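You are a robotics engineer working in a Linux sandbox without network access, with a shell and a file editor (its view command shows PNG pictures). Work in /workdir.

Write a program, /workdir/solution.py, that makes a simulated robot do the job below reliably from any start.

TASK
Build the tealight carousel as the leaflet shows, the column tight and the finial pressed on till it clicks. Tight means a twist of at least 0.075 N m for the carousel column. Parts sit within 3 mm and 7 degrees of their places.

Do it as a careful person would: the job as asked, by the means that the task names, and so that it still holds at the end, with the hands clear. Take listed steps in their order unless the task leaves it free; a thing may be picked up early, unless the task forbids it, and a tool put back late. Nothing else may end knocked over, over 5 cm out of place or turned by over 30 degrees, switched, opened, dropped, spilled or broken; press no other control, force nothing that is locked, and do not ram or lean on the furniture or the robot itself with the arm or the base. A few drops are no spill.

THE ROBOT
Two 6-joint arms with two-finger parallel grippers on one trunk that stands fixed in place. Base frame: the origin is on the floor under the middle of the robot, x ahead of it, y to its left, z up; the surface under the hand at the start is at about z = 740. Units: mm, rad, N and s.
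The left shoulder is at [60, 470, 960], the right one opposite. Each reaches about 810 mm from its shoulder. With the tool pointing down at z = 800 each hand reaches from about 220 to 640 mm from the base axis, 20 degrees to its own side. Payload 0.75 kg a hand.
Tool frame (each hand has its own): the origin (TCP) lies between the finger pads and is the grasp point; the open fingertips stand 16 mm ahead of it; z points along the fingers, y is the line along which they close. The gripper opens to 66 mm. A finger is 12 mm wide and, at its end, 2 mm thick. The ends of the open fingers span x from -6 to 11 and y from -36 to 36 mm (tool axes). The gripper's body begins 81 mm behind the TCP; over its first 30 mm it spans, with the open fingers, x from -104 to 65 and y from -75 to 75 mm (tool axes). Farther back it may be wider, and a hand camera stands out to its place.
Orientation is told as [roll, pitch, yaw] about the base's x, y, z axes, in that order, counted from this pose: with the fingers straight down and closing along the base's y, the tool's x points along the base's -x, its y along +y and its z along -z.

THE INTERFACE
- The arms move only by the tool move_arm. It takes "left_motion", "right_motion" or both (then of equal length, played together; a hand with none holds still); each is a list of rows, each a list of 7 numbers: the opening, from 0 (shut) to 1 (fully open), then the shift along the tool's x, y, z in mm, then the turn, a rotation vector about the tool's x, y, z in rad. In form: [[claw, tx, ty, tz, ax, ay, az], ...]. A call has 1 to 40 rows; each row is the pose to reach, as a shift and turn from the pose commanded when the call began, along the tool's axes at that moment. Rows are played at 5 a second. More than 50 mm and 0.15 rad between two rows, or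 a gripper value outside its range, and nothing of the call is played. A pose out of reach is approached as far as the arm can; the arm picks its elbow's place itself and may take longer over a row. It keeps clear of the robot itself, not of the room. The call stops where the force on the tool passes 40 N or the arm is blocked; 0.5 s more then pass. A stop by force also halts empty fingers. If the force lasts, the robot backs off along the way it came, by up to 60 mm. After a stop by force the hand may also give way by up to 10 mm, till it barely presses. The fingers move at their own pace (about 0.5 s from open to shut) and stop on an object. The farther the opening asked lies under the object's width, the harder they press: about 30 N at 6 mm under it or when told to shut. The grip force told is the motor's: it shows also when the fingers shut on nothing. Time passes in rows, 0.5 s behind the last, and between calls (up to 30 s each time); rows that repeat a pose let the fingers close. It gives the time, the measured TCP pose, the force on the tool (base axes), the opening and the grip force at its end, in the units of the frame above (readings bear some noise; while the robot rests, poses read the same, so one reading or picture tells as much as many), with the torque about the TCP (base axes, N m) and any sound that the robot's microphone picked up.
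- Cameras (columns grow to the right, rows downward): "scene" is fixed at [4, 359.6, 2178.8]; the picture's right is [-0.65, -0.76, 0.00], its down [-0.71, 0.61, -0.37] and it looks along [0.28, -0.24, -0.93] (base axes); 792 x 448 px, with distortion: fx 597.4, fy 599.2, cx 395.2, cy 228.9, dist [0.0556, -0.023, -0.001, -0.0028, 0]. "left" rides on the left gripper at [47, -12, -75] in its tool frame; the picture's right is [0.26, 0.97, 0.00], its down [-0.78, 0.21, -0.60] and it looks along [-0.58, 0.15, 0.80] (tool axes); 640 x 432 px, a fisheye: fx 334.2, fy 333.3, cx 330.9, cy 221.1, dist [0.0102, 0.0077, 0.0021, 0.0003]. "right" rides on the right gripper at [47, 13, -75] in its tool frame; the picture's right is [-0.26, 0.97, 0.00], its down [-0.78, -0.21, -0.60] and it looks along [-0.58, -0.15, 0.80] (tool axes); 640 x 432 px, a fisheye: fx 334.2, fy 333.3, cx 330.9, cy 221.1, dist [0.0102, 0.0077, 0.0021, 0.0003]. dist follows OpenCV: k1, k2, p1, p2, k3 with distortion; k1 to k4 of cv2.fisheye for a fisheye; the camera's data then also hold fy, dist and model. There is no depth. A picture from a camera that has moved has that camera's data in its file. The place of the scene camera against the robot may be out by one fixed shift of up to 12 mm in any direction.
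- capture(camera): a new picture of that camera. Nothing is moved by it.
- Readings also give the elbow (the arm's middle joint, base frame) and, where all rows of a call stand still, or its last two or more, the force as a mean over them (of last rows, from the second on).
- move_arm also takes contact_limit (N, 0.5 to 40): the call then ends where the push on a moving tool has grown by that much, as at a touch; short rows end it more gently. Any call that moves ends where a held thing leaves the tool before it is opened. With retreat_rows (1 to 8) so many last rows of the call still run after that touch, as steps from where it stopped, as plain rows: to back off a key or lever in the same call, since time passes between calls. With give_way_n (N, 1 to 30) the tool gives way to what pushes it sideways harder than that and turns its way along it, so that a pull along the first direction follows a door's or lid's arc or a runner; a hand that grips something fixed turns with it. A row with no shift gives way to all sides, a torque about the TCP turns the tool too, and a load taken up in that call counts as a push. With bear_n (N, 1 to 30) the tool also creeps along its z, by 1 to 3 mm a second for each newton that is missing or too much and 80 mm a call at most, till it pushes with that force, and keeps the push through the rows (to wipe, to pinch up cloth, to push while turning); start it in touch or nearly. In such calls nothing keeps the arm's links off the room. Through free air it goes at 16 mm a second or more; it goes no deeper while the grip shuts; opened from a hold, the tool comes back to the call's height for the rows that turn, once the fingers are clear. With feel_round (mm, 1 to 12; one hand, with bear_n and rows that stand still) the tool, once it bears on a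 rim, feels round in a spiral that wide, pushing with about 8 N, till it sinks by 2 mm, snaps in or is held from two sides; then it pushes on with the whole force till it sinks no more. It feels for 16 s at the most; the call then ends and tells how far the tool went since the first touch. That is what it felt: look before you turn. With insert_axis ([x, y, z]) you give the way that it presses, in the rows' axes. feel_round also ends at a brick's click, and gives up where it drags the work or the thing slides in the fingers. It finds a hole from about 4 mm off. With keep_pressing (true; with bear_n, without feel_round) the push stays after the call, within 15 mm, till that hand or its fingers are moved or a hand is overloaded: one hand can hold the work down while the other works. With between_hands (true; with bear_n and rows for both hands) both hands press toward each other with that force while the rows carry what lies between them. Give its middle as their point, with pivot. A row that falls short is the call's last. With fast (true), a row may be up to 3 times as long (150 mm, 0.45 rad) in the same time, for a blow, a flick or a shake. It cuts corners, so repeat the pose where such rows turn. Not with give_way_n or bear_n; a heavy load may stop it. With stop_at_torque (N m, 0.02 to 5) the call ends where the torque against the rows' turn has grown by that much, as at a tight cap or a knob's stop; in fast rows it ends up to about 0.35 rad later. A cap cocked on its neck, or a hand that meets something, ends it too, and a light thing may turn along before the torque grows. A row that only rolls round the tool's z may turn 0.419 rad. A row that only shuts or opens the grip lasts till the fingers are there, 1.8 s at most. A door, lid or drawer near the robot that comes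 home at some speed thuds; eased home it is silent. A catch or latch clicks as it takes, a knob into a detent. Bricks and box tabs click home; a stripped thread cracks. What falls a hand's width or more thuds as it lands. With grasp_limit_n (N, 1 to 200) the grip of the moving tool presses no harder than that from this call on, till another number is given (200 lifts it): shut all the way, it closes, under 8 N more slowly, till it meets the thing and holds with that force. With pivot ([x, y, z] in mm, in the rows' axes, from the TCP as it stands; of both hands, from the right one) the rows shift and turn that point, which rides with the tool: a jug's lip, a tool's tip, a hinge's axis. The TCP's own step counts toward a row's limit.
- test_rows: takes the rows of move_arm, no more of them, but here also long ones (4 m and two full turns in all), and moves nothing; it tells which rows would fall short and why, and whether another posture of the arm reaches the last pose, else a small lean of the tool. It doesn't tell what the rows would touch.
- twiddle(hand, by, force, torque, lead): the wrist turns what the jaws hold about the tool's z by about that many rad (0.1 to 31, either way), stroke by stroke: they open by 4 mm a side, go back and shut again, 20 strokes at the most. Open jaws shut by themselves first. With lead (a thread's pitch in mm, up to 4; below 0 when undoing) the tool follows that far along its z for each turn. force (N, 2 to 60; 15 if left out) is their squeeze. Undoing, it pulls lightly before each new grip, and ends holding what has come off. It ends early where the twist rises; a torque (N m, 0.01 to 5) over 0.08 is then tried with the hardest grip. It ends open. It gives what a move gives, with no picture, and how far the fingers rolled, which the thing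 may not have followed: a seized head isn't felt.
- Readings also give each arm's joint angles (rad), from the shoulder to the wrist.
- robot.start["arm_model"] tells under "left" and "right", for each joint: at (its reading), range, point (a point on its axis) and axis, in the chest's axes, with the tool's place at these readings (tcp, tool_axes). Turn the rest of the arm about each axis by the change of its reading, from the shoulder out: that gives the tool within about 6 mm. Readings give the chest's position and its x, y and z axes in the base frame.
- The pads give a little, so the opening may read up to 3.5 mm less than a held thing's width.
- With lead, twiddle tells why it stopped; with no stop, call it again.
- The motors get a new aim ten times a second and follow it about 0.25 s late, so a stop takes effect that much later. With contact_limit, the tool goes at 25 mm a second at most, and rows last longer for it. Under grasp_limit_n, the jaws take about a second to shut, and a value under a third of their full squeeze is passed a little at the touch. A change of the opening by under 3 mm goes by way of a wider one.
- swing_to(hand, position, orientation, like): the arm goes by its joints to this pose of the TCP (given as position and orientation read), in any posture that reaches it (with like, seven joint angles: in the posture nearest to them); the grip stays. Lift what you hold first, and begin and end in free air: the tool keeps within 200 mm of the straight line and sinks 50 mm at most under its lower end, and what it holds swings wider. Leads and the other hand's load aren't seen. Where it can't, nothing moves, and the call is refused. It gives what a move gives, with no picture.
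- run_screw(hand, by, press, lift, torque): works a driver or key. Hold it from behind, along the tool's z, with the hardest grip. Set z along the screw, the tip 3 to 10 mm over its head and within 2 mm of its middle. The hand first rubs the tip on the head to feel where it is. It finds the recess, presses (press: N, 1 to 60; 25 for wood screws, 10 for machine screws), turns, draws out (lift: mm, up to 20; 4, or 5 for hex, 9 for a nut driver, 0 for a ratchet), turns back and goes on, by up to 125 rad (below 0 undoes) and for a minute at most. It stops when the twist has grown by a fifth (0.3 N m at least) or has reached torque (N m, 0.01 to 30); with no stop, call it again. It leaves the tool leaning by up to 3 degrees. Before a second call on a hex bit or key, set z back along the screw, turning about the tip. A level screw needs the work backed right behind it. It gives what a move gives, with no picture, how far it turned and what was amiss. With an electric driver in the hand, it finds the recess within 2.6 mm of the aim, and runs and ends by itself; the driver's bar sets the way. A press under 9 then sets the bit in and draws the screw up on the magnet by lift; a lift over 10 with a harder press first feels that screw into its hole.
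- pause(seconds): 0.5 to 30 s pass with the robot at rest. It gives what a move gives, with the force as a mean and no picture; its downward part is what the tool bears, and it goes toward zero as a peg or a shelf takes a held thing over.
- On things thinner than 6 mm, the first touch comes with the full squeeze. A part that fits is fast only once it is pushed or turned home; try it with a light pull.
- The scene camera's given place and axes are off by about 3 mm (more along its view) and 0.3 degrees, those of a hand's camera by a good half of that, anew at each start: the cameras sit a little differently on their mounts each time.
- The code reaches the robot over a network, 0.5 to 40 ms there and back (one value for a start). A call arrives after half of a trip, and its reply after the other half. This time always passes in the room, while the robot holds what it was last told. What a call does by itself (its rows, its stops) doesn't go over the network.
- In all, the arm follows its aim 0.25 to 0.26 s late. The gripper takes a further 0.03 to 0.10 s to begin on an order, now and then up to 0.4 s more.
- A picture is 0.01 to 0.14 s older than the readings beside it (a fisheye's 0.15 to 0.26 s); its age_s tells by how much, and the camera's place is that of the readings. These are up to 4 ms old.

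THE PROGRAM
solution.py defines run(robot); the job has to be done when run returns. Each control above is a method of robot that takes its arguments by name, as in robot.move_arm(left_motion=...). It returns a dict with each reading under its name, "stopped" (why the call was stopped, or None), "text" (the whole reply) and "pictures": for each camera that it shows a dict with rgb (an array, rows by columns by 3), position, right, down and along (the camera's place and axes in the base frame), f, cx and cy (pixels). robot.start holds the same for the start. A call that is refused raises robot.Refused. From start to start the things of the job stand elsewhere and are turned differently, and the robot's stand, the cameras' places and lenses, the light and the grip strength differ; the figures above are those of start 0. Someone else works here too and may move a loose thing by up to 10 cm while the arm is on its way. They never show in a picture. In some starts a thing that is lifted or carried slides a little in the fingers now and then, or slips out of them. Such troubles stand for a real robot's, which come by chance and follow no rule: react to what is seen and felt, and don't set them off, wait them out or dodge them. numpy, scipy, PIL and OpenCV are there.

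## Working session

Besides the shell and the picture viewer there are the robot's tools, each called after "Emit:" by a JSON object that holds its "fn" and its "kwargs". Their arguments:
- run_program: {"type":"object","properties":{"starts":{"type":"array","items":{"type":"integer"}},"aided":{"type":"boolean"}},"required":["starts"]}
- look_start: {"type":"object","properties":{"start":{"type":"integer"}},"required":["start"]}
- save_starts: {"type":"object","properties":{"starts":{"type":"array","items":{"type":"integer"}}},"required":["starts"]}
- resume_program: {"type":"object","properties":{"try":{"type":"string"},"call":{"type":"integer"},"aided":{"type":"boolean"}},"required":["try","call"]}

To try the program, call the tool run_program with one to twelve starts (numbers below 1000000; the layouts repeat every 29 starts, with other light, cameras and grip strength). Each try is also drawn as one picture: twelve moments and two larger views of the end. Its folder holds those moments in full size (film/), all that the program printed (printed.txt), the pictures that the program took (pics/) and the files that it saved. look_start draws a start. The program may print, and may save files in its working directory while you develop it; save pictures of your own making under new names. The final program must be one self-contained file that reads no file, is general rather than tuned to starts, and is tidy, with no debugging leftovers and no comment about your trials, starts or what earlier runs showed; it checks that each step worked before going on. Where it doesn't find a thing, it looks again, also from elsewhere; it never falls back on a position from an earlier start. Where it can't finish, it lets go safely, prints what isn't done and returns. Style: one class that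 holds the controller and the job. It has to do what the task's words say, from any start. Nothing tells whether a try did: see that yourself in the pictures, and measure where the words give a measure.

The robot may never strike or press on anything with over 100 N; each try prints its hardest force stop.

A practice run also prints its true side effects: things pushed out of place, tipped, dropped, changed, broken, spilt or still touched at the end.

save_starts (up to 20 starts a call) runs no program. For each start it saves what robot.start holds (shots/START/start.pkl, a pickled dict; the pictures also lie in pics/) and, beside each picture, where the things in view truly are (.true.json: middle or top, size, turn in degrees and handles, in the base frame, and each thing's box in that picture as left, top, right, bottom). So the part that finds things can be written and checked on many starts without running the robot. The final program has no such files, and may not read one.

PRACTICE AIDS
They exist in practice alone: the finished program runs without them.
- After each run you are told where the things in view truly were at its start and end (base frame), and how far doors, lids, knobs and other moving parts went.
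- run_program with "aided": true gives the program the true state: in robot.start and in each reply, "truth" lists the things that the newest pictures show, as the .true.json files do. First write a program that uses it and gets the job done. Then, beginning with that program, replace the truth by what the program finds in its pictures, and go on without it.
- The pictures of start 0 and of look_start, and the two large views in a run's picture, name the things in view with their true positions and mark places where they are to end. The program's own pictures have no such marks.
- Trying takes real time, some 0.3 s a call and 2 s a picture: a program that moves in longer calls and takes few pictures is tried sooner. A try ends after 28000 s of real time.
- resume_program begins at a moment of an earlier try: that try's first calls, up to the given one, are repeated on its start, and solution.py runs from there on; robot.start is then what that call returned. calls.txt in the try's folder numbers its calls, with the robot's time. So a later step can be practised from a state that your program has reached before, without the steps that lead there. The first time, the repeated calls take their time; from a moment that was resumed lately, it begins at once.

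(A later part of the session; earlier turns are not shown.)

View /workdir/v/a.png

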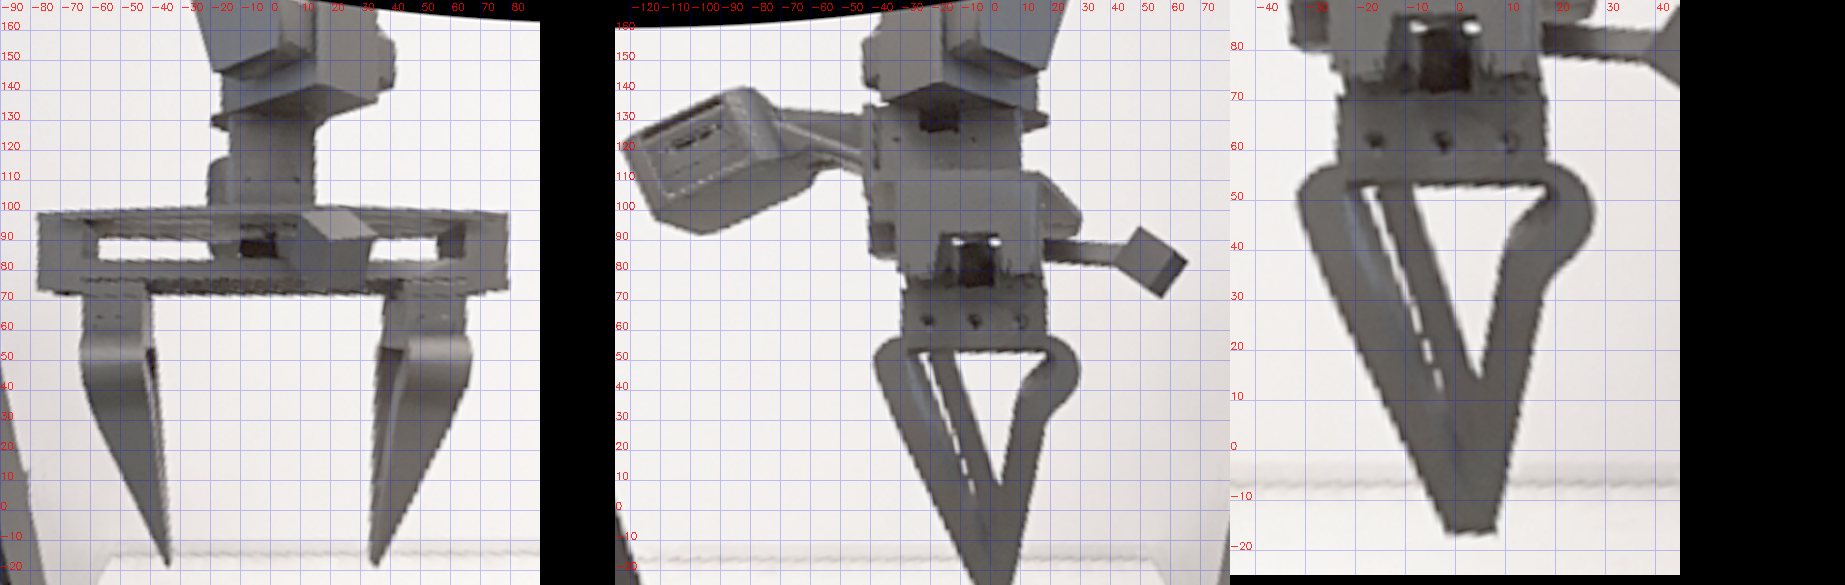

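View /workdir/v/b.png

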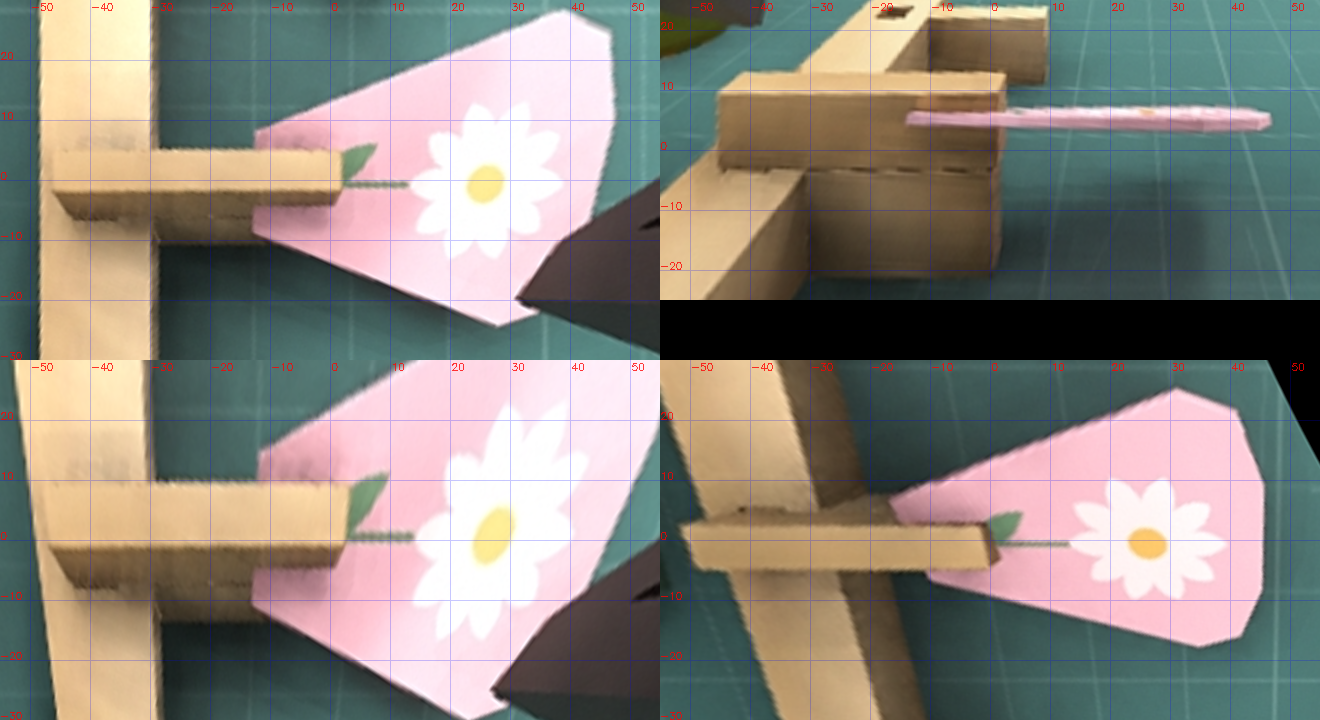

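```bash
cd /workdir && ls && cat build.sh && cat src/a_head.py
```

```text
__pycache__
an1.py
an2.py
an3.py
an4.py
an5.py
an6.py
an7.py
an7b.py
an8.py
build.sh
cal.pkl
dev.py
grid.py
kin.py
mont.py
pics
plot.py
runs
shots
sol.py
solution.py
src
start0
v
views0.pkl
vw.py
cd /workdir; cat src/*.py > sol.py
"""Builds the tealight carousel of the leaflet.

All places are in mm in a frame that is parallel to the robot's base frame and
pinned to the cutting mat, whose printed grid tells each hand camera where it
truly is. Poses are 4 x 4 matrices.
"""
from types import SimpleNamespace as Record

import cv2
import numpy as np
from scipy.spatial import ConvexHull
from scipy.spatial.transform import Rotation

cv2.setNumThreads(1)

# ------------------------------------------------------------------ the robot
HANDS = ('left', 'right')
SIDE = {'left': 1, 'right': -1}
OTHER = {'left': 'right', 'right': 'left'}
SHOULDER = {h: np.array([60.0, 470.0 * SIDE[h], 960.0]) for h in HANDS}
UPPER_ARM = np.array([60.0, 0.0, 300.0])
FOREARM = 300.0
HAND_LENGTH = 199.7
JOINT_LOW = np.array([-3.05, -1.81, 0.03, -3.05, -1.83, -3.05])
JOINT_HIGH = np.array([3.05, 1.22, 3.10, 3.05, 2.19, 3.05])
FULL_OPENING = 66.0
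DOWN = np.diag([-1.0, 1.0, -1.0])
UP = np.array([0.0, 0.0, 1.0])
# How far a joint rests from its aim, in rad: a fixed part and a part per N m of weight.
SAG = np.array([[0, -1.2, -4.2, 0, 0.5, 0], [0, -2.67, -1.8, -14.8, -9.5, 0]]) / 1000
STICTION = np.array([[4.0, 0.5, 7.5, 1.8, 2.0, 5.5], [0, 1.75, 0, 0, 0, 0]]) / 1000
# Spread of the unknowns that take an arm's readings to its camera's true pose: joint
# zeros, joint play, bending, the shoulder's shift and tilt, the camera's shift and turn.
ARM_SPREAD = np.r_[.02, .015, .015, .06, .06, .07, [.0012] * 6, .0003, .002, .004, .004,
                   10, 10, 4, .008, .008, [2.0] * 3, [.004] * 3]
PLAY = slice(6, 12)

# ------------------------------------------------------------------- the room
TABLE_Z = 740.0
MAT_Z = 748.0
MAT_HALF = np.array([174.0, 390.0])
GRID = 20.0


class Trouble(Exception):
    """A step that did not work."""


# ------------------------------------------------------------------- geometry
def unit(v):
    v = np.asarray(v, float)
    return v / (np.linalg.norm(v, axis=-1, keepdims=True) + 1e-12)


def rot_x(a):
    c, s = np.cos(a), np.sin(a)
    return np.array([[1, 0, 0], [0, c, -s], [0, s, c]])


def rot_y(a):
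    c, s = np.cos(a), np.sin(a)
    return np.array([[c, 0, s], [0, 1, 0], [-s, 0, c]])


def rot_z(a):
    c, s = np.cos(a), np.sin(a)
    return np.array([[c, -s, 0], [s, c, 0], [0, 0, 1]])


def turn_by(vector):
    return cv2.Rodrigues(np.asarray(vector, float))[0]


def turn_of(matrix):
    return Rotation.from_matrix(matrix).as_rotvec()


def frame(rotation=np.eye(3), place=(0, 0, 0)):
    pose = np.eye(4)
    pose[:3, :3], pose[:3, 3] = rotation, place
    return pose


def shift(x=0.0, y=0.0, z=0.0):
    return frame(place=(x, y, z))


def inverse(pose):
    return frame(pose[:3, :3].T, -pose[:3, :3].T @ pose[:3, 3])


def carry(pose, points):
    return np.asarray(points, float) @ pose[:3, :3].T + pose[:3, 3]


def difference(pose, origin):
    """The shift and turn, in the axes of the room, that take origin to pose."""
    return np.r_[pose[:3, 3] - origin[:3, 3], turn_of(pose[:3, :3] @ origin[:3, :3].T)]


def nudged(pose, step):
    return frame(turn_by(step[3:]) @ pose[:3, :3], pose[:3, 3] + step[:3])


def wrap(value, period=2 * np.pi):
    return (value + period / 2) % period - period / 2


def axes_from(right, down, along):
    u, _, vt = np.linalg.svd(np.array([right, down, along], float).T)
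    return u @ vt


MOUNT = {h: frame(axes_from([.256 * s, .9667, 0], [-.7762, .2056 * s, -.5962],
                            [-.5763, .1527 * s, .8028]), [47.1, -12.55 * s, -75.7 + .5 * s])
         for h, s in SIDE.items()}


def arm_chain(hand, q):
    """The tool's pose, and a point on each joint's axis and that axis, at joint angles q."""
    waist = rot_z(q[0])
    upper = waist @ rot_y(q[1])
    fore = upper @ rot_y(q[2])
    rolled = fore @ rot_z(q[3])
    tool = rolled @ rot_y(q[4]) @ rot_z(q[5])
    shoulder = SHOULDER[hand]
    elbow = shoulder + upper @ UPPER_ARM
    wrist = elbow + fore[:, 2] * FOREARM
    return (frame(tool, wrist + tool[:, 2] * HAND_LENGTH),
            np.array([shoulder, shoulder, elbow, elbow, wrist, wrist]),
            np.array([UP, upper[:, 1], fore[:, 1], fore[:, 2], rolled[:, 1], tool[:, 2]]))


def arm_pose(hand, q):
    return arm_chain(hand, q)[0]


def arm_joints(hand, pose, near=None):
    """Joint angles for a tool pose, None out of reach; the wrist is bent as in near."""
    wrist = pose[:3, 3] - pose[:3, 2] * HAND_LENGTH - SHOULDER[hand]
    upper, crank = np.linalg.norm(UPPER_ARM), np.arctan2(UPPER_ARM[0], UPPER_ARM[2])
    cosine = (wrist @ wrist - upper ** 2 - FOREARM ** 2) / (2 * upper * FOREARM)
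    if abs(cosine) > 1:
        return None
    bend = np.arccos(cosine)
    waist = np.arctan2(wrist[1], wrist[0])
    lift = (np.arctan2(np.hypot(wrist[0], wrist[1]), wrist[2]) - crank
            - np.arctan2(FOREARM * np.sin(bend), upper + FOREARM * cosine))
    m = (rot_z(waist) @ rot_y(lift + bend + crank)).T @ pose[:3, :3]
    options = [np.array([waist, lift, bend + crank, np.arctan2(s * m[1, 2], s * m[0, 2]),
                         s * np.arccos(np.clip(m[2, 2], -1, 1)),
                         np.arctan2(s * m[2, 1], -s * m[2, 0])]) for s in (1, -1)]
    if near is None:
        return options[0]
    best = min(options, key=lambda q: abs(wrap(q[3] - near[3])))
    return near + wrap(best - near)


def weight_torques(hand, q):
    """Roughly what the arm's own weight asks of each joint, in N m."""
    tool, points, axes = arm_chain(hand, q)
    centres = np.array([(points[0] + points[2]) / 2, (points[2] + points[4]) / 2,
                        points[4] + 80 * tool[:3, 2]])
    mass = np.array([[.8, .6, .9]] * 2 + [[0, .6, .9]] * 2 + [[0, 0, .9], [0, 0, 0]])
    lever = mass @ centres - mass.sum(1)[:, None] * points
    return (lever[:, 0] * axes[:, 1] - lever[:, 1] * axes[:, 0]) * 9.81e-3


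def camera_pose(hand, q, errors):
    """Where a hand's camera truly is at the joint readings q, given the arm's errors."""
    bent = q + errors[:6] + errors[PLAY]
    bent[1:5] += errors[12:16] * weight_torques(hand, q)[1:5]
    pose = arm_pose(hand, bent) @ shift(*errors[21:24]) @ MOUNT[hand]
    tilt = turn_by([errors[19], errors[20], 0])
    return frame(tilt @ pose[:3, :3] @ turn_by(errors[24:27]),
                 SHOULDER[hand] + errors[16:19] + tilt @ (pose[:3, 3] - SHOULDER[hand]))


# -------------------------------------------------------------------- cameras
def project(view, points):
    """Pixels of points of the room."""
    local = (np.asarray(points, float) - view.pose[:3, 3]) @ view.pose[:3, :3]
    x, y, z, k = local[..., 0], local[..., 1], local[..., 2], view.dist
    if view.fisheye:
        radius = np.hypot(x, y) + 1e-9
        angle = np.arctan2(radius, z)
        square = angle * angle
        scale = angle * (1 + square * (k[0] + square * (k[1] + square * (k[2] + square * k[3]))))
        flat = np.stack([x, y], -1) * (scale / radius)[..., None]
    else:
        x, y = x / z, y / z
        square = x * x + y * y
        scale = 1 + square * (k[0] + square * (k[1] + square * k[4]))
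        flat = np.stack([x * scale + 2 * k[2] * x * y + k[3] * (square + 2 * x * x),
                         y * scale + 2 * k[3] * x * y + k[2] * (square + 2 * y * y)], -1)
    return flat * view.focal + view.centre


def camera_rays(view, pixels):
    """Unit rays through pixels, in the camera's axes."""
    flat, k = (np.asarray(pixels, float) - view.centre) / view.focal, view.dist
    if not view.fisheye:
        flat = cv2.undistortPoints(flat.reshape(-1, 1, 2), np.eye(3), k).reshape(flat.shape)
        return unit(np.concatenate([flat, np.ones_like(flat[..., :1])], -1))
    angle = seen = np.linalg.norm(flat, axis=-1, keepdims=True) + 1e-9
    for _ in range(4):
        square = angle * angle
        angle = seen / (1 + square * (k[0] + square * (k[1] + square * (k[2] + square * k[3]))))
    return np.concatenate([flat * np.sin(angle) / seen, np.cos(angle)], -1)


def on_level(view, pixels, z):
    """Where the rays through pixels meet the height z."""
    rays = camera_rays(view, pixels) @ view.pose[:3, :3].T
    return view.pose[:3, 3] + rays * (z - view.pose[2, 3]) / np.minimum(rays[..., 2:], -1e-3)


def make_view(picture):
    red, green, blue = cv2.split(picture['rgb'].astype(np.float32))
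    tones = cv2.merge([.7 * (red + green + blue) / 3, red - green, .7 * ((red + green) / 2 - blue)])
    return Record(rgb=picture['rgb'], tones=tones, screens=[],
                  dist=np.array(picture['dist'], float),
                  fisheye=picture['model'] == 'fisheye',
                  focal=np.array([picture['f'], picture['fy']]),
                  centre=np.array([picture['cx'], picture['cy']]),
                  pose=frame(axes_from(picture['right'], picture['down'], picture['along']),
                             picture['position']))


def mat_pixels(rgb):
    red, green, blue = cv2.split(cv2.GaussianBlur(rgb.astype(np.float32), (0, 0), 1.0))
    return ((green > red * 1.12 + 2) & (blue > red * 1.1 + 1) & (green > blue * .85)
            & (blue > green * .8) & (green > 25))


def grid_points(view):
    """Pixels on the mat's printed lines, with each line's normal and strength."""
    mask = cv2.morphologyEx(mat_pixels(view.rgb).astype(np.uint8), cv2.MORPH_CLOSE, np.ones((3, 3)))
    mask = cv2.erode(mask, np.ones((9, 9))) > 0
    if mask.sum() < 2000:
        return np.zeros((0, 2)), np.zeros((0, 2)), np.zeros(0)
    light = cv2.GaussianBlur(np.log(view.rgb.sum(2, dtype=np.float32) + 20), (0, 0), 1.3)
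    dx, dy = cv2.Sobel(light, -1, 1, 0, ksize=1) / 2, cv2.Sobel(light, -1, 0, 1, ksize=1) / 2
    xx, yy = cv2.Sobel(light, -1, 2, 0, ksize=1), cv2.Sobel(light, -1, 0, 2, ksize=1)
    xy = cv2.Sobel(dx, -1, 0, 1, ksize=1) / 2
    ridge = np.maximum(np.hypot((xx - yy) / 2, xy) - (xx + yy) / 2, 0)
    angle = .5 * np.arctan2(cv2.GaussianBlur(-2 * xy * ridge, (0, 0), 1.5),
                            cv2.GaussianBlur((yy - xx) * ridge, (0, 0), 1.5))
    nx, ny = np.cos(angle), np.sin(angle)
    curve = xx * nx * nx + 2 * xy * nx * ny + yy * ny * ny
    offset = -(dx * nx + dy * ny) / np.minimum(curve, -1e-6)
    noise = np.median(np.abs(xx + yy)[mask]) + 1e-5
    keep = (mask & (curve < -max(2 * noise, .002))
            & (np.abs(offset * nx) <= .5) & (np.abs(offset * ny) <= .5))
    rows, columns = np.nonzero(keep)
    normals = np.c_[nx[keep], ny[keep]]
    return np.c_[columns, rows] + normals * offset[keep][:, None], normals, -curve[keep] / noise


def pose_from_grid(view, mat, rough):
    """The camera's pose by the mat's grid, in the cell nearest to view.pose, with its
    covariance; None where too little of the grid shows. rough: view.pose may be far off."""
    pixels, normals, strength = grid_points(view)
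    if len(pixels) < 250:
        return None
    rays = camera_rays(view, pixels)
    planes = unit(np.cross(rays, camera_rays(view, pixels + normals[:, ::-1] * [-1, 1])))
    rotation, place = view.pose[:3, :3], view.pose[:3, 3].copy()
    for scale in (.15, .12, .08, .05, .04, .03, .03) if rough else ():
        normal = planes @ rotation.T
        line = np.eye(3)[np.abs(normal[:, :2]).argmin(1)]
        miss, slope = (normal * line).sum(1), np.cross(normal, line)
        weighted = slope.T * np.minimum(strength, 8) / (1 + (miss / scale) ** 2) ** 2
        rotation = turn_by(-np.linalg.solve(weighted @ slope + 5 * np.eye(3), weighted @ miss)) @ rotation
    normal = np.abs(planes @ rotation.T)[:, :2]
    keep = (normal.min(1) < .2) & (rays @ rotation[2] < -.3)
    if keep.sum() < 250:
        return None
    rays, across = rays[keep], normal[keep].argmax(1)
    index = np.arange(len(rays))
    ray = rays @ rotation.T
    heights = place[2] - MAT_Z + (np.arange(-20, 20, .5) if rough else np.arange(-3, 3.1, .5))
    waves = np.exp(2j * np.pi / GRID * np.outer(heights, ray[index, across] / -ray[:, 2]))
    sums = waves @ (np.eye(2)[across] * (np.minimum(strength[keep], 8) * ray[:, 2] ** 2)[:, None])
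    best = np.abs(sums).sum(1).argmax()
    place += np.r_[wrap(mat - np.angle(sums[best]) * GRID / (2 * np.pi) - place[:2], GRID),
                   MAT_Z + heights[best] - place[2]]
    for scale in (6, 4, 3, 2, 1.5, 1, .7, .7):
        ray = rays @ rotation.T
        reach = ray * ((MAT_Z - place[2]) / ray[:, 2:])
        gradient = np.eye(3)[across]
        gradient[:, 2] = -ray[index, across] / ray[:, 2]
        per_mm = view.focal[0] / np.linalg.norm(reach, axis=1) / np.linalg.norm(gradient, axis=1)
        miss = wrap((place + reach)[index, across] - mat[across], GRID) * per_mm
        slope = np.c_[gradient, np.cross(reach, gradient)] * per_mm[:, None]
        weighted = slope.T / (1 + (miss / scale) ** 2) ** 2
        information = weighted @ slope + np.diag([1e-3] * 3 + [10] * 3)
        step = -np.linalg.solve(information, weighted @ miss)
        place, rotation = place + step[:3], turn_by(step[3:]) @ rotation
    if np.mean(np.abs(miss) < .7) < .7:
        return None
    place[:2] = view.pose[:2, 3] + wrap(place[:2] - view.pose[:2, 3], GRID)
    return frame(rotation, place), np.linalg.inv(information)


def cell_from_outline(view, mat):
    """The whole cells by which view.pose has to move for the mat's outline to fit the picture."""
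    teal = cv2.erode(mat_pixels(view.rgb).astype(np.uint8), np.ones((3, 3)))[::3, ::3] > 0
    rgb = view.rgb[::3, ::3].astype(float)
    white = (rgb.min(2) > 1.3 * np.median(rgb[teal][:, 1])) & (rgb.min(2) > .8 * rgb.max(2))
    inner, outer = (on_level(view, np.argwhere(m)[:, ::-1] * 3, MAT_Z)[:, :2] - mat
                    for m in (teal, white))
    steps = GRID * np.array([(i, j) for i in range(-2, 3) for j in range(-2, 3)])
    wrong = [(np.abs(inner + s) > MAT_HALF).any(1).sum() + (np.abs(outer + s) < MAT_HALF).all(1).sum()
             + .5 * np.linalg.norm(s) for s in steps]
    return steps[np.argmin(wrong)]
```

```bash
cd /workdir && cat src/b1_shapes.py && cat src/c_ctrl.py
```

```text
# --------------------------------------------------------------------- shapes
def ring(radius, z, sides, phase=0.0, centre=(0, 0)):
    angles = phase + np.arange(sides) * 2 * np.pi / sides
    return np.c_[centre[0] + radius * np.cos(angles), centre[1] + radius * np.sin(angles), np.full(sides, z)]


def lathe(profile, sides=24, phase=0.0, centre=(0, 0)):
    """The corners of a turned body, from pairs of radius and height."""
    return np.vstack([ring(r, z, sides, phase, centre) for r, z in profile])


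def box(xs, ys, zs):
    return np.array([(x, y, z) for x in xs for y in ys for z in zs], float)


def make_shape(solids, rims=(), spacing=2.0):
    """A thing made of convex solids, each its corners and its colour, and of the rims of
    holes in its upper faces. Holds points along its edges and over its skin."""
    planes, edges, skin = [], [], []
    for number, (corners, colour) in enumerate(solids):
        hull = ConvexHull(corners)
        planes.append(np.unique(hull.equations.round(5), axis=0))
        for face, neighbours in enumerate(hull.neighbors):
            a, b, c = corners[hull.simplices[face]]
            normal = hull.equations[face, :3]
            for other in neighbours[neighbours > face]:
                if normal @ hull.equations[other, :3] < .9999:
                    ends = corners[np.intersect1d(hull.simplices[face], hull.simplices[other])]
                    edges.append((*ends, normal, hull.equations[other, :3], number))
            skin.append((a, b, c, normal, [number, colour, np.linalg.norm(np.cross(b - a, c - a)) / 2]))
    for rim in rims:
        edges += [(a, b, UP, UP, -1) for a, b in zip(rim, np.roll(rim, -1, 0))]
    start, end, first, second, owner = map(np.array, zip(*edges))
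    counts = np.maximum(np.round(np.linalg.norm(end - start, axis=1) / spacing), 1).astype(int)
    edge = np.repeat(np.arange(len(counts)), counts)
    share = np.concatenate([(np.arange(n) + .5) / n for n in counts])[:, None]
    shape = Record(planes=planes, corners=np.vstack([c for c, _ in solids]),
                   points=start[edge] + (end - start)[edge] * share, along=unit(end - start)[edge],
                   first=first[edge], second=second[edge], owner=owner[edge])
    shape.sharp = ((shape.first * shape.second).sum(1) < .6) | (shape.owner < 0)
    a, b, c, normal, facts = map(np.array, zip(*skin))
    area = np.cumsum(facts[:, 2])
    count = int(min(area[-1] / 4, 1500))
    face = np.searchsorted(area, (np.arange(count) + .5) * area[-1] / count)
    u, v = (np.arange(count)[:, None] * [.7548777, .5698403] % 1).T[:, :, None]
    u, v = np.where(u + v > 1, 1 - u, u), np.where(u + v > 1, 1 - v, v)
    points = a[face] + (b - a)[face] * u + (c - a)[face] * v
    outside = depth_inside(shape, points + .2 * normal[face]) < 0
    shape.skin, shape.normals = points[outside], normal[face][outside]
    shape.colours = facts[face, 1][outside].astype(int)
    shape.middle = (shape.corners.min(0) + shape.corners.max(0)) / 2
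    shape.radius = np.linalg.norm(shape.corners - shape.middle, axis=1).max()
    return shape


def depth_inside(shape, points):
    """How deep points, in the shape's own frame, lie in it; below 0 outside."""
    return -np.min([(points @ p[:, :3].T + p[:, 3]).max(-1) for p in shape.planes], axis=0)


def hidden_by(shape, eye, points, margin=-.15):
    """Which points the shape, grown by margin, hides from the eye (all in its own frame)."""
    hidden = np.zeros(len(points), bool)
    for planes in shape.planes:
        at_eye = planes[:, :3] @ eye + planes[:, 3] - margin
        rate = (points - eye) @ planes[:, :3].T
        crossing = -at_eye / np.where(np.abs(rate) < 1e-9, 1e-9, rate)
        enters = np.where(rate < 0, crossing, 0).max(1)
        hidden |= np.maximum(enters, 0) < np.where(rate >= 0, crossing, 1).min(1, initial=1)
    return hidden


def in_sight(view, points, screens=()):
    """Which points of the room the view shows, given screens: pairs of shape and pose."""
    pixels = project(view, points)
    eye = view.pose[:3, 3]
    shown = ((pixels > 4) & (pixels < np.array(view.rgb.shape[1::-1]) - 5)).all(1)
    shown &= (points - eye) @ view.pose[:3, 2] > 5
    for shape, pose in list(screens) + view.screens:
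        back = inverse(pose)
        centre = carry(pose, shape.middle) - eye
        rays = points - eye
        share = np.clip(rays @ centre / (rays * rays).sum(1), 0, 1)
        near = shown & (np.linalg.norm(rays * share[:, None] - centre, axis=1) < shape.radius + 2)
        if near.any():
            shown[near] = ~hidden_by(shape, carry(back, eye), carry(back, points[near]), .7)
    return shown


def visible_edges(view, shape, pose, screens=()):
    """Indices of the shape's edge points that the view shows as outline or crease."""
    eye = carry(inverse(pose), view.pose[:3, 3])
    towards = eye - shape.points
    first, second = (towards * shape.first).sum(1) > 0, (towards * shape.second).sum(1) > 0
    index = np.flatnonzero((first != second) | (first & shape.sharp))
    lifted = shape.points[index] + .3 * unit(shape.first[index] + shape.second[index])
    index = index[~hidden_by(shape, eye, lifted)]
    return index[in_sight(view, carry(pose, shape.points[index]), screens)]


def sample(image, pixels):
    flat = pixels.reshape(-1, pixels.shape[-2], 2).astype(np.float32)
    values = cv2.remap(image, flat[..., 0], flat[..., 1], cv2.INTER_LINEAR, borderMode=cv2.BORDER_REPLICATE)
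    return values.reshape(pixels.shape[:-1] + image.shape[2:])


def match_edges(view, points, along, reach):
    """Looks up to reach pixels to either side of model edges for edges in the picture. Gives
    how far off they lie, how clear they are, and how that offset grows as the points move."""
    pixels = project(view, points)
    tangent = unit(project(view, points + .2 * along) - pixels)
    normal = tangent[:, ::-1] * [-1, 1]
    steps = np.arange(-reach - 2, reach + 2.1, .5)
    across = pixels[:, None] + normal[:, None] * steps[:, None]
    colour = sum(sample(view.tones, across + tangent[:, None] * d) for d in (-1.2, 0, 1.2)) / 3
    change = np.linalg.norm(colour[:, 6:] + colour[:, 5:-1] - colour[:, 1:-5] - colour[:, :-6], axis=2) / 2
    offsets, inner = steps[4:-4], change[:, 1:-1]
    peaks = (inner >= change[:, :-2]) & (inner > change[:, 2:])
    best = (peaks * np.minimum(inner, 1.5 * np.sqrt(10 * inner)) * np.exp(-(offsets / reach) ** 2)).argmax(1)
    rows = np.arange(len(points))
    before, at, after = (change[rows, best + i] for i in range(3))
    fine = np.clip(.5 * (before - after) / np.minimum(before - 2 * at + after, -1e-6), -.5, .5)
    clarity = peaks[rows, best] * np.clip((at - 3) / 12, 0, 1)
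    slope = np.stack([((project(view, points + step) - pixels) * normal).sum(1) * 10
                      for step in .1 * np.eye(3)], 1)
    return offsets[best] + .5 * fine, clarity, slope


def fit_edges(sightings, shape, pose, spread, reaches=(6, 4, 3, 2, 2), screens=(), anchor=None):
    """Moves a pose till the shape's edges lie on those of the views. spread tells how far, in
    its own axes, it may shift and turn from anchor. Gives the pose, the share of the edges
    that were found, and the number that were looked for."""
    anchor = pose if anchor is None else anchor
    axes = np.kron(np.eye(2), anchor[:3, :3])
    stiffness = axes @ np.diag(1 / np.square(spread)) @ axes.T
    agreement, total = 0.0, 0
    for reach in reaches:
        found = []
        for view in sightings:
            index = visible_edges(view, shape, pose, screens)
            if len(index):
                points = carry(pose, shape.points[index])
                offset, clarity, slope = match_edges(view, points, shape.along[index] @ pose[:3, :3].T, reach)
                found.append(np.c_[slope, np.cross(points - pose[:3, 3], slope), offset, clarity])
        if not found:
            return pose, 0.0, 0
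        found = np.vstack(found)
        slopes, offset, clarity = found[:, :6], found[:, 6], found[:, 7]
        drift, step = difference(pose, anchor), np.zeros(6)
        for scale in (reach, reach / 2, reach / 3, reach / 3):
            weighted = slopes.T * clarity / (1 + ((offset - slopes @ step) / scale) ** 2) ** 2 * .5
            step = np.linalg.solve(weighted @ slopes + stiffness, weighted @ offset - stiffness @ drift)
        pose = nudged(pose, step)
        total = len(offset)
        agreement = np.mean(np.minimum(2 * clarity, 1) * (np.abs(offset - slopes @ step) < 1))
    return pose, agreement, total


class CarouselBuilder:
    """The controller of the two arms, and the job."""

    def __init__(self, robot):
        self.robot = robot
        self.arms = {h: Record(errors=np.zeros(len(ARM_SPREAD)), covariance=np.diag(ARM_SPREAD ** 2),
                               mount=MOUNT[h], q=None, aim=None, trim=np.zeros(6), claw=1.0,
                               sightings=0) for h in HANDS}
        self.take(robot.start)
        for hand in HANDS:
            self.guess_aim(hand)
        self.scene = make_view(robot.start['pictures']['scene'])
        self.mat = self.find_mat()

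    # ------------------------------------------------------- readings and poses
    def take(self, reply):
        """Notes the readings of a reply."""
        self.reply = reply
        for hand, arm in self.arms.items():
            pose = frame(Rotation.from_euler('xyz', reply[hand + '_orientation']).as_matrix() @ DOWN,
                         reply[hand + '_position'])
            told = np.delete(reply[hand + '_joint angles'], 2) * np.where([1, 0, 0, 1, 0, 1], -SIDE[hand], 1)
            q = arm_joints(hand, pose, told)
            q = told if q is None else q
            if arm.q is not None:
                kept = np.ones(len(ARM_SPREAD))
                kept[PLAY] = np.exp(-np.abs(q - arm.q) / .1)
                arm.errors = arm.errors * kept
                arm.covariance = arm.covariance * np.outer(kept, kept) + np.diag((1 - kept ** 2) * ARM_SPREAD ** 2)
            arm.q, arm.width = q, reply[hand + '_gripper_width']
            arm.force = np.array(reply[hand + '_contact_force'])
        return reply

    def tool(self, hand, q=None):
        """The tool's true pose, now or at the joint readings q."""
        arm = self.arms[hand]
        return camera_pose(hand, arm.q if q is None else q, arm.errors) @ inverse(arm.mount)

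    def joints_for(self, hand, pose, near=None):
        """The joint readings at which the tool truly has this pose, None out of reach."""
        q = arm_joints(hand, pose, near)
        if q is None:
            q = arm_joints(hand, nudged(pose, np.r_[20 * unit(SHOULDER[hand] - pose[:3, 3]), 0, 0, 0]), near)
        for _ in range(3):
            if q is None:
                break
            q = arm_joints(hand, nudged(arm_pose(hand, q), difference(pose, self.tool(hand, q))), q)
        return q

    def find_mat(self):
        """The middle of the mat, by the scene camera."""
        mask = cv2.morphologyEx(mat_pixels(self.scene.rgb).astype(np.uint8), cv2.MORPH_OPEN, np.ones((5, 5)))
        points = on_level(self.scene, np.argwhere(mask)[:, ::-1], MAT_Z)[:, :2]
        points = points[(np.abs(points - np.median(points, 0)) < 2 * MAT_HALF).all(1)]
        return np.percentile(points, [.3, 99.7], axis=0).mean(0)

    def look(self, hand):
        """A picture with its true pose. What the mat's grid shows also corrects the arm's model."""
        arm = self.arms[hand]
        view = make_view(self.robot.capture(camera=hand)['pictures'][hand])
        view.hand, view.width = hand, arm.width
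        view.pose = expected = camera_pose(hand, arm.q, arm.errors)
        new = arm.sightings < 4
        found = pose_from_grid(view, self.mat, new) or pose_from_grid(view, self.mat, True)
        view.on_grid = False
        if found:
            view.pose, covariance = found
            if new:
                view.pose[:2, 3] += cell_from_outline(view, self.mat)
            slopes = np.array([difference(camera_pose(hand, arm.q, arm.errors + step), expected)
                               for step in np.diag(ARM_SPREAD / 10)]).T / (ARM_SPREAD / 10)
            miss = difference(view.pose, expected)
            spread = slopes @ arm.covariance @ slopes.T + covariance + np.diag([.15] * 3 + [.0007] * 3) ** 2
            view.surprise, view.miss = miss @ np.linalg.solve(spread, miss), miss
            if view.surprise < 400:
                gain = arm.covariance @ slopes.T @ np.linalg.inv(spread)
                arm.errors = arm.errors + gain @ miss
                arm.covariance = arm.covariance - gain @ spread @ gain.T
                arm.sightings += 1
                view.on_grid = True
        if not view.on_grid or np.trace(covariance[:3, :3]) > .3:
            view.pose = camera_pose(hand, arm.q, arm.errors)
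        view.tool = view.pose @ inverse(arm.mount)
        return view

    # ------------------------------------------------------------------ moving
    def resting_aim(self, hand, q, push=0.0):
        """The joint aims that hold the arm at q; push, -1 to 1, takes up each joint's friction."""
        weight = weight_torques(hand, q)
        return (q + SAG[0] + SAG[1] * weight + self.arms[hand].trim
                + push * (STICTION[0] + STICTION[1] * np.abs(weight)))

    def guess_aim(self, hand):
        arm = self.arms[hand]
        arm.aim, arm.aim_known = arm_pose(hand, self.resting_aim(hand, arm.q)), False

    def play(self, hand, aims, claws=None, **options):
        """Sends the arm through joint aims, a row each. Tells whether all were played."""
        arm = self.arms[hand]
        claws = [arm.claw] * len(aims) if claws is None else claws
        poses = [arm_pose(hand, q) for q in aims]
        while poses:
            rows, back = [], inverse(arm.aim)
            for pose, claw in zip(poses[:40], claws):
                step = back @ pose
                turn = turn_of(step[:3, :3])
                if np.linalg.norm(turn) > 2 and rows:
                    break
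                rows.append([float(v) for v in (claw, *step[:3, 3], *turn)])
            reply = self.take(self.robot.move_arm(**{hand + '_motion': rows}, **options))
            arm.aim, arm.claw = poses[len(rows) - 1], claws[len(rows) - 1]
            if reply['stopped']:
                self.guess_aim(hand)
                return False
            poses, claws = poses[len(rows):], claws[len(rows):]
        return True

    def swing(self, hand, q):
        """Goes through free air to the joint readings q, after which the arm's aim is known."""
        arm = self.arms[hand]
        arm.trim = np.zeros(6)
        aim = arm_pose(hand, self.resting_aim(hand, q))
        like = np.insert(q * np.where([1, 0, 0, 1, 0, 1], -SIDE[hand], 1), 2, 0)
        self.take(self.robot.swing_to(
            hand=hand, position=aim[:3, 3].tolist(), like=like.tolist(),
            orientation=Rotation.from_matrix(aim[:3, :3] @ DOWN).as_euler('xyz').tolist()))
        arm.aim, arm.aim_known = aim, True

    def follow(self, hand, path, pace=35.0, hold=1, relax=True, **options):
        """Follows a list of joint readings at pace mm a row, making up for sag and friction."""
        arm = self.arms[hand]
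        corners, rows = [arm.q] + list(path), []
        for a, b in zip(corners, corners[1:]):
            poses = [arm_pose(hand, a + (b - a) * t) for t in np.linspace(0, 1, 5)]
            steps = np.array([difference(p, o) for o, p in zip(poses, poses[1:])])
            rows.append(4 * max(np.linalg.norm(steps[:, :3], axis=1).max() / pace, 1e-6,
                                np.linalg.norm(steps[:, 3:], axis=1).max() / min(.105, pace / 200)))
        times = np.r_[0, np.cumsum(rows)]
        samples = np.linspace(0, times[-1], int(np.ceil(times[-1])) + 1)
        track = np.array([np.interp(samples, times, joint) for joint in np.array(corners).T]).T
        pushes = np.clip(np.diff(track, axis=0) * min(len(track) - 1, 4) / .001, -1, 1)
        aims = [self.resting_aim(hand, q, push) for q, push in zip(track[1:], pushes)]
        aims += aims[-1:] * hold + [self.resting_aim(hand, track[-1])] * relax
        return self.play(hand, aims, **options)

    def line(self, hand, pose, start=None):
        """Joint readings along the straight way to a true pose, None where it is out of reach."""
        q = self.arms[hand].q if start is None else start
        origin = self.tool(hand, q)
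        step = difference(pose, origin)
        count = int(max(np.linalg.norm(step[:3]) / 15, np.linalg.norm(step[3:]) / .15)) + 1
        path = []
        for i in range(count):
            q = self.joints_for(hand, nudged(origin, step * (i + 1) / count), q)
            if q is None or np.any(q < JOINT_LOW + .03) or np.any(q > JOINT_HIGH - .03):
                return None
            path.append(q)
        return path

    def move(self, hand, pose, pace=20.0, **options):
        path = self.line(hand, pose)
        if path is None:
            raise Trouble('a place is out of reach')
        return self.follow(hand, path, pace, **options)

    def settle(self, hand, pose, within=.5, point=(0, 0, 0), tries=8):
        """Creeps to a true pose in free air till the tool's point is that near its place."""
        arm = self.arms[hand]
        for _ in range(tries):
            now = self.tool(hand)
            miss = carry(pose, point) - carry(now, point)
            if np.linalg.norm(miss * [1, 1, .5]) < within and np.linalg.norm(difference(pose, now)[3:]) < .02:
                return True
            goal = self.joints_for(hand, pose, arm.q)
            if goal is None:
                raise Trouble('a place is out of reach')
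            self.follow(hand, [goal], 10.0)
            arm.trim = np.clip(arm.trim + .5 * (goal - arm.q), -.03, .03)
        return False

    def set_claw(self, hand, width, **options):
        arm = self.arms[hand]
        rows = [[float(np.clip(width / FULL_OPENING, 0, 1)), 0, 0, 0, 0, 0, 0]] * 2
        self.take(self.robot.move_arm(**{hand + '_motion': rows}, **options))
        arm.claw = rows[0][0]
```

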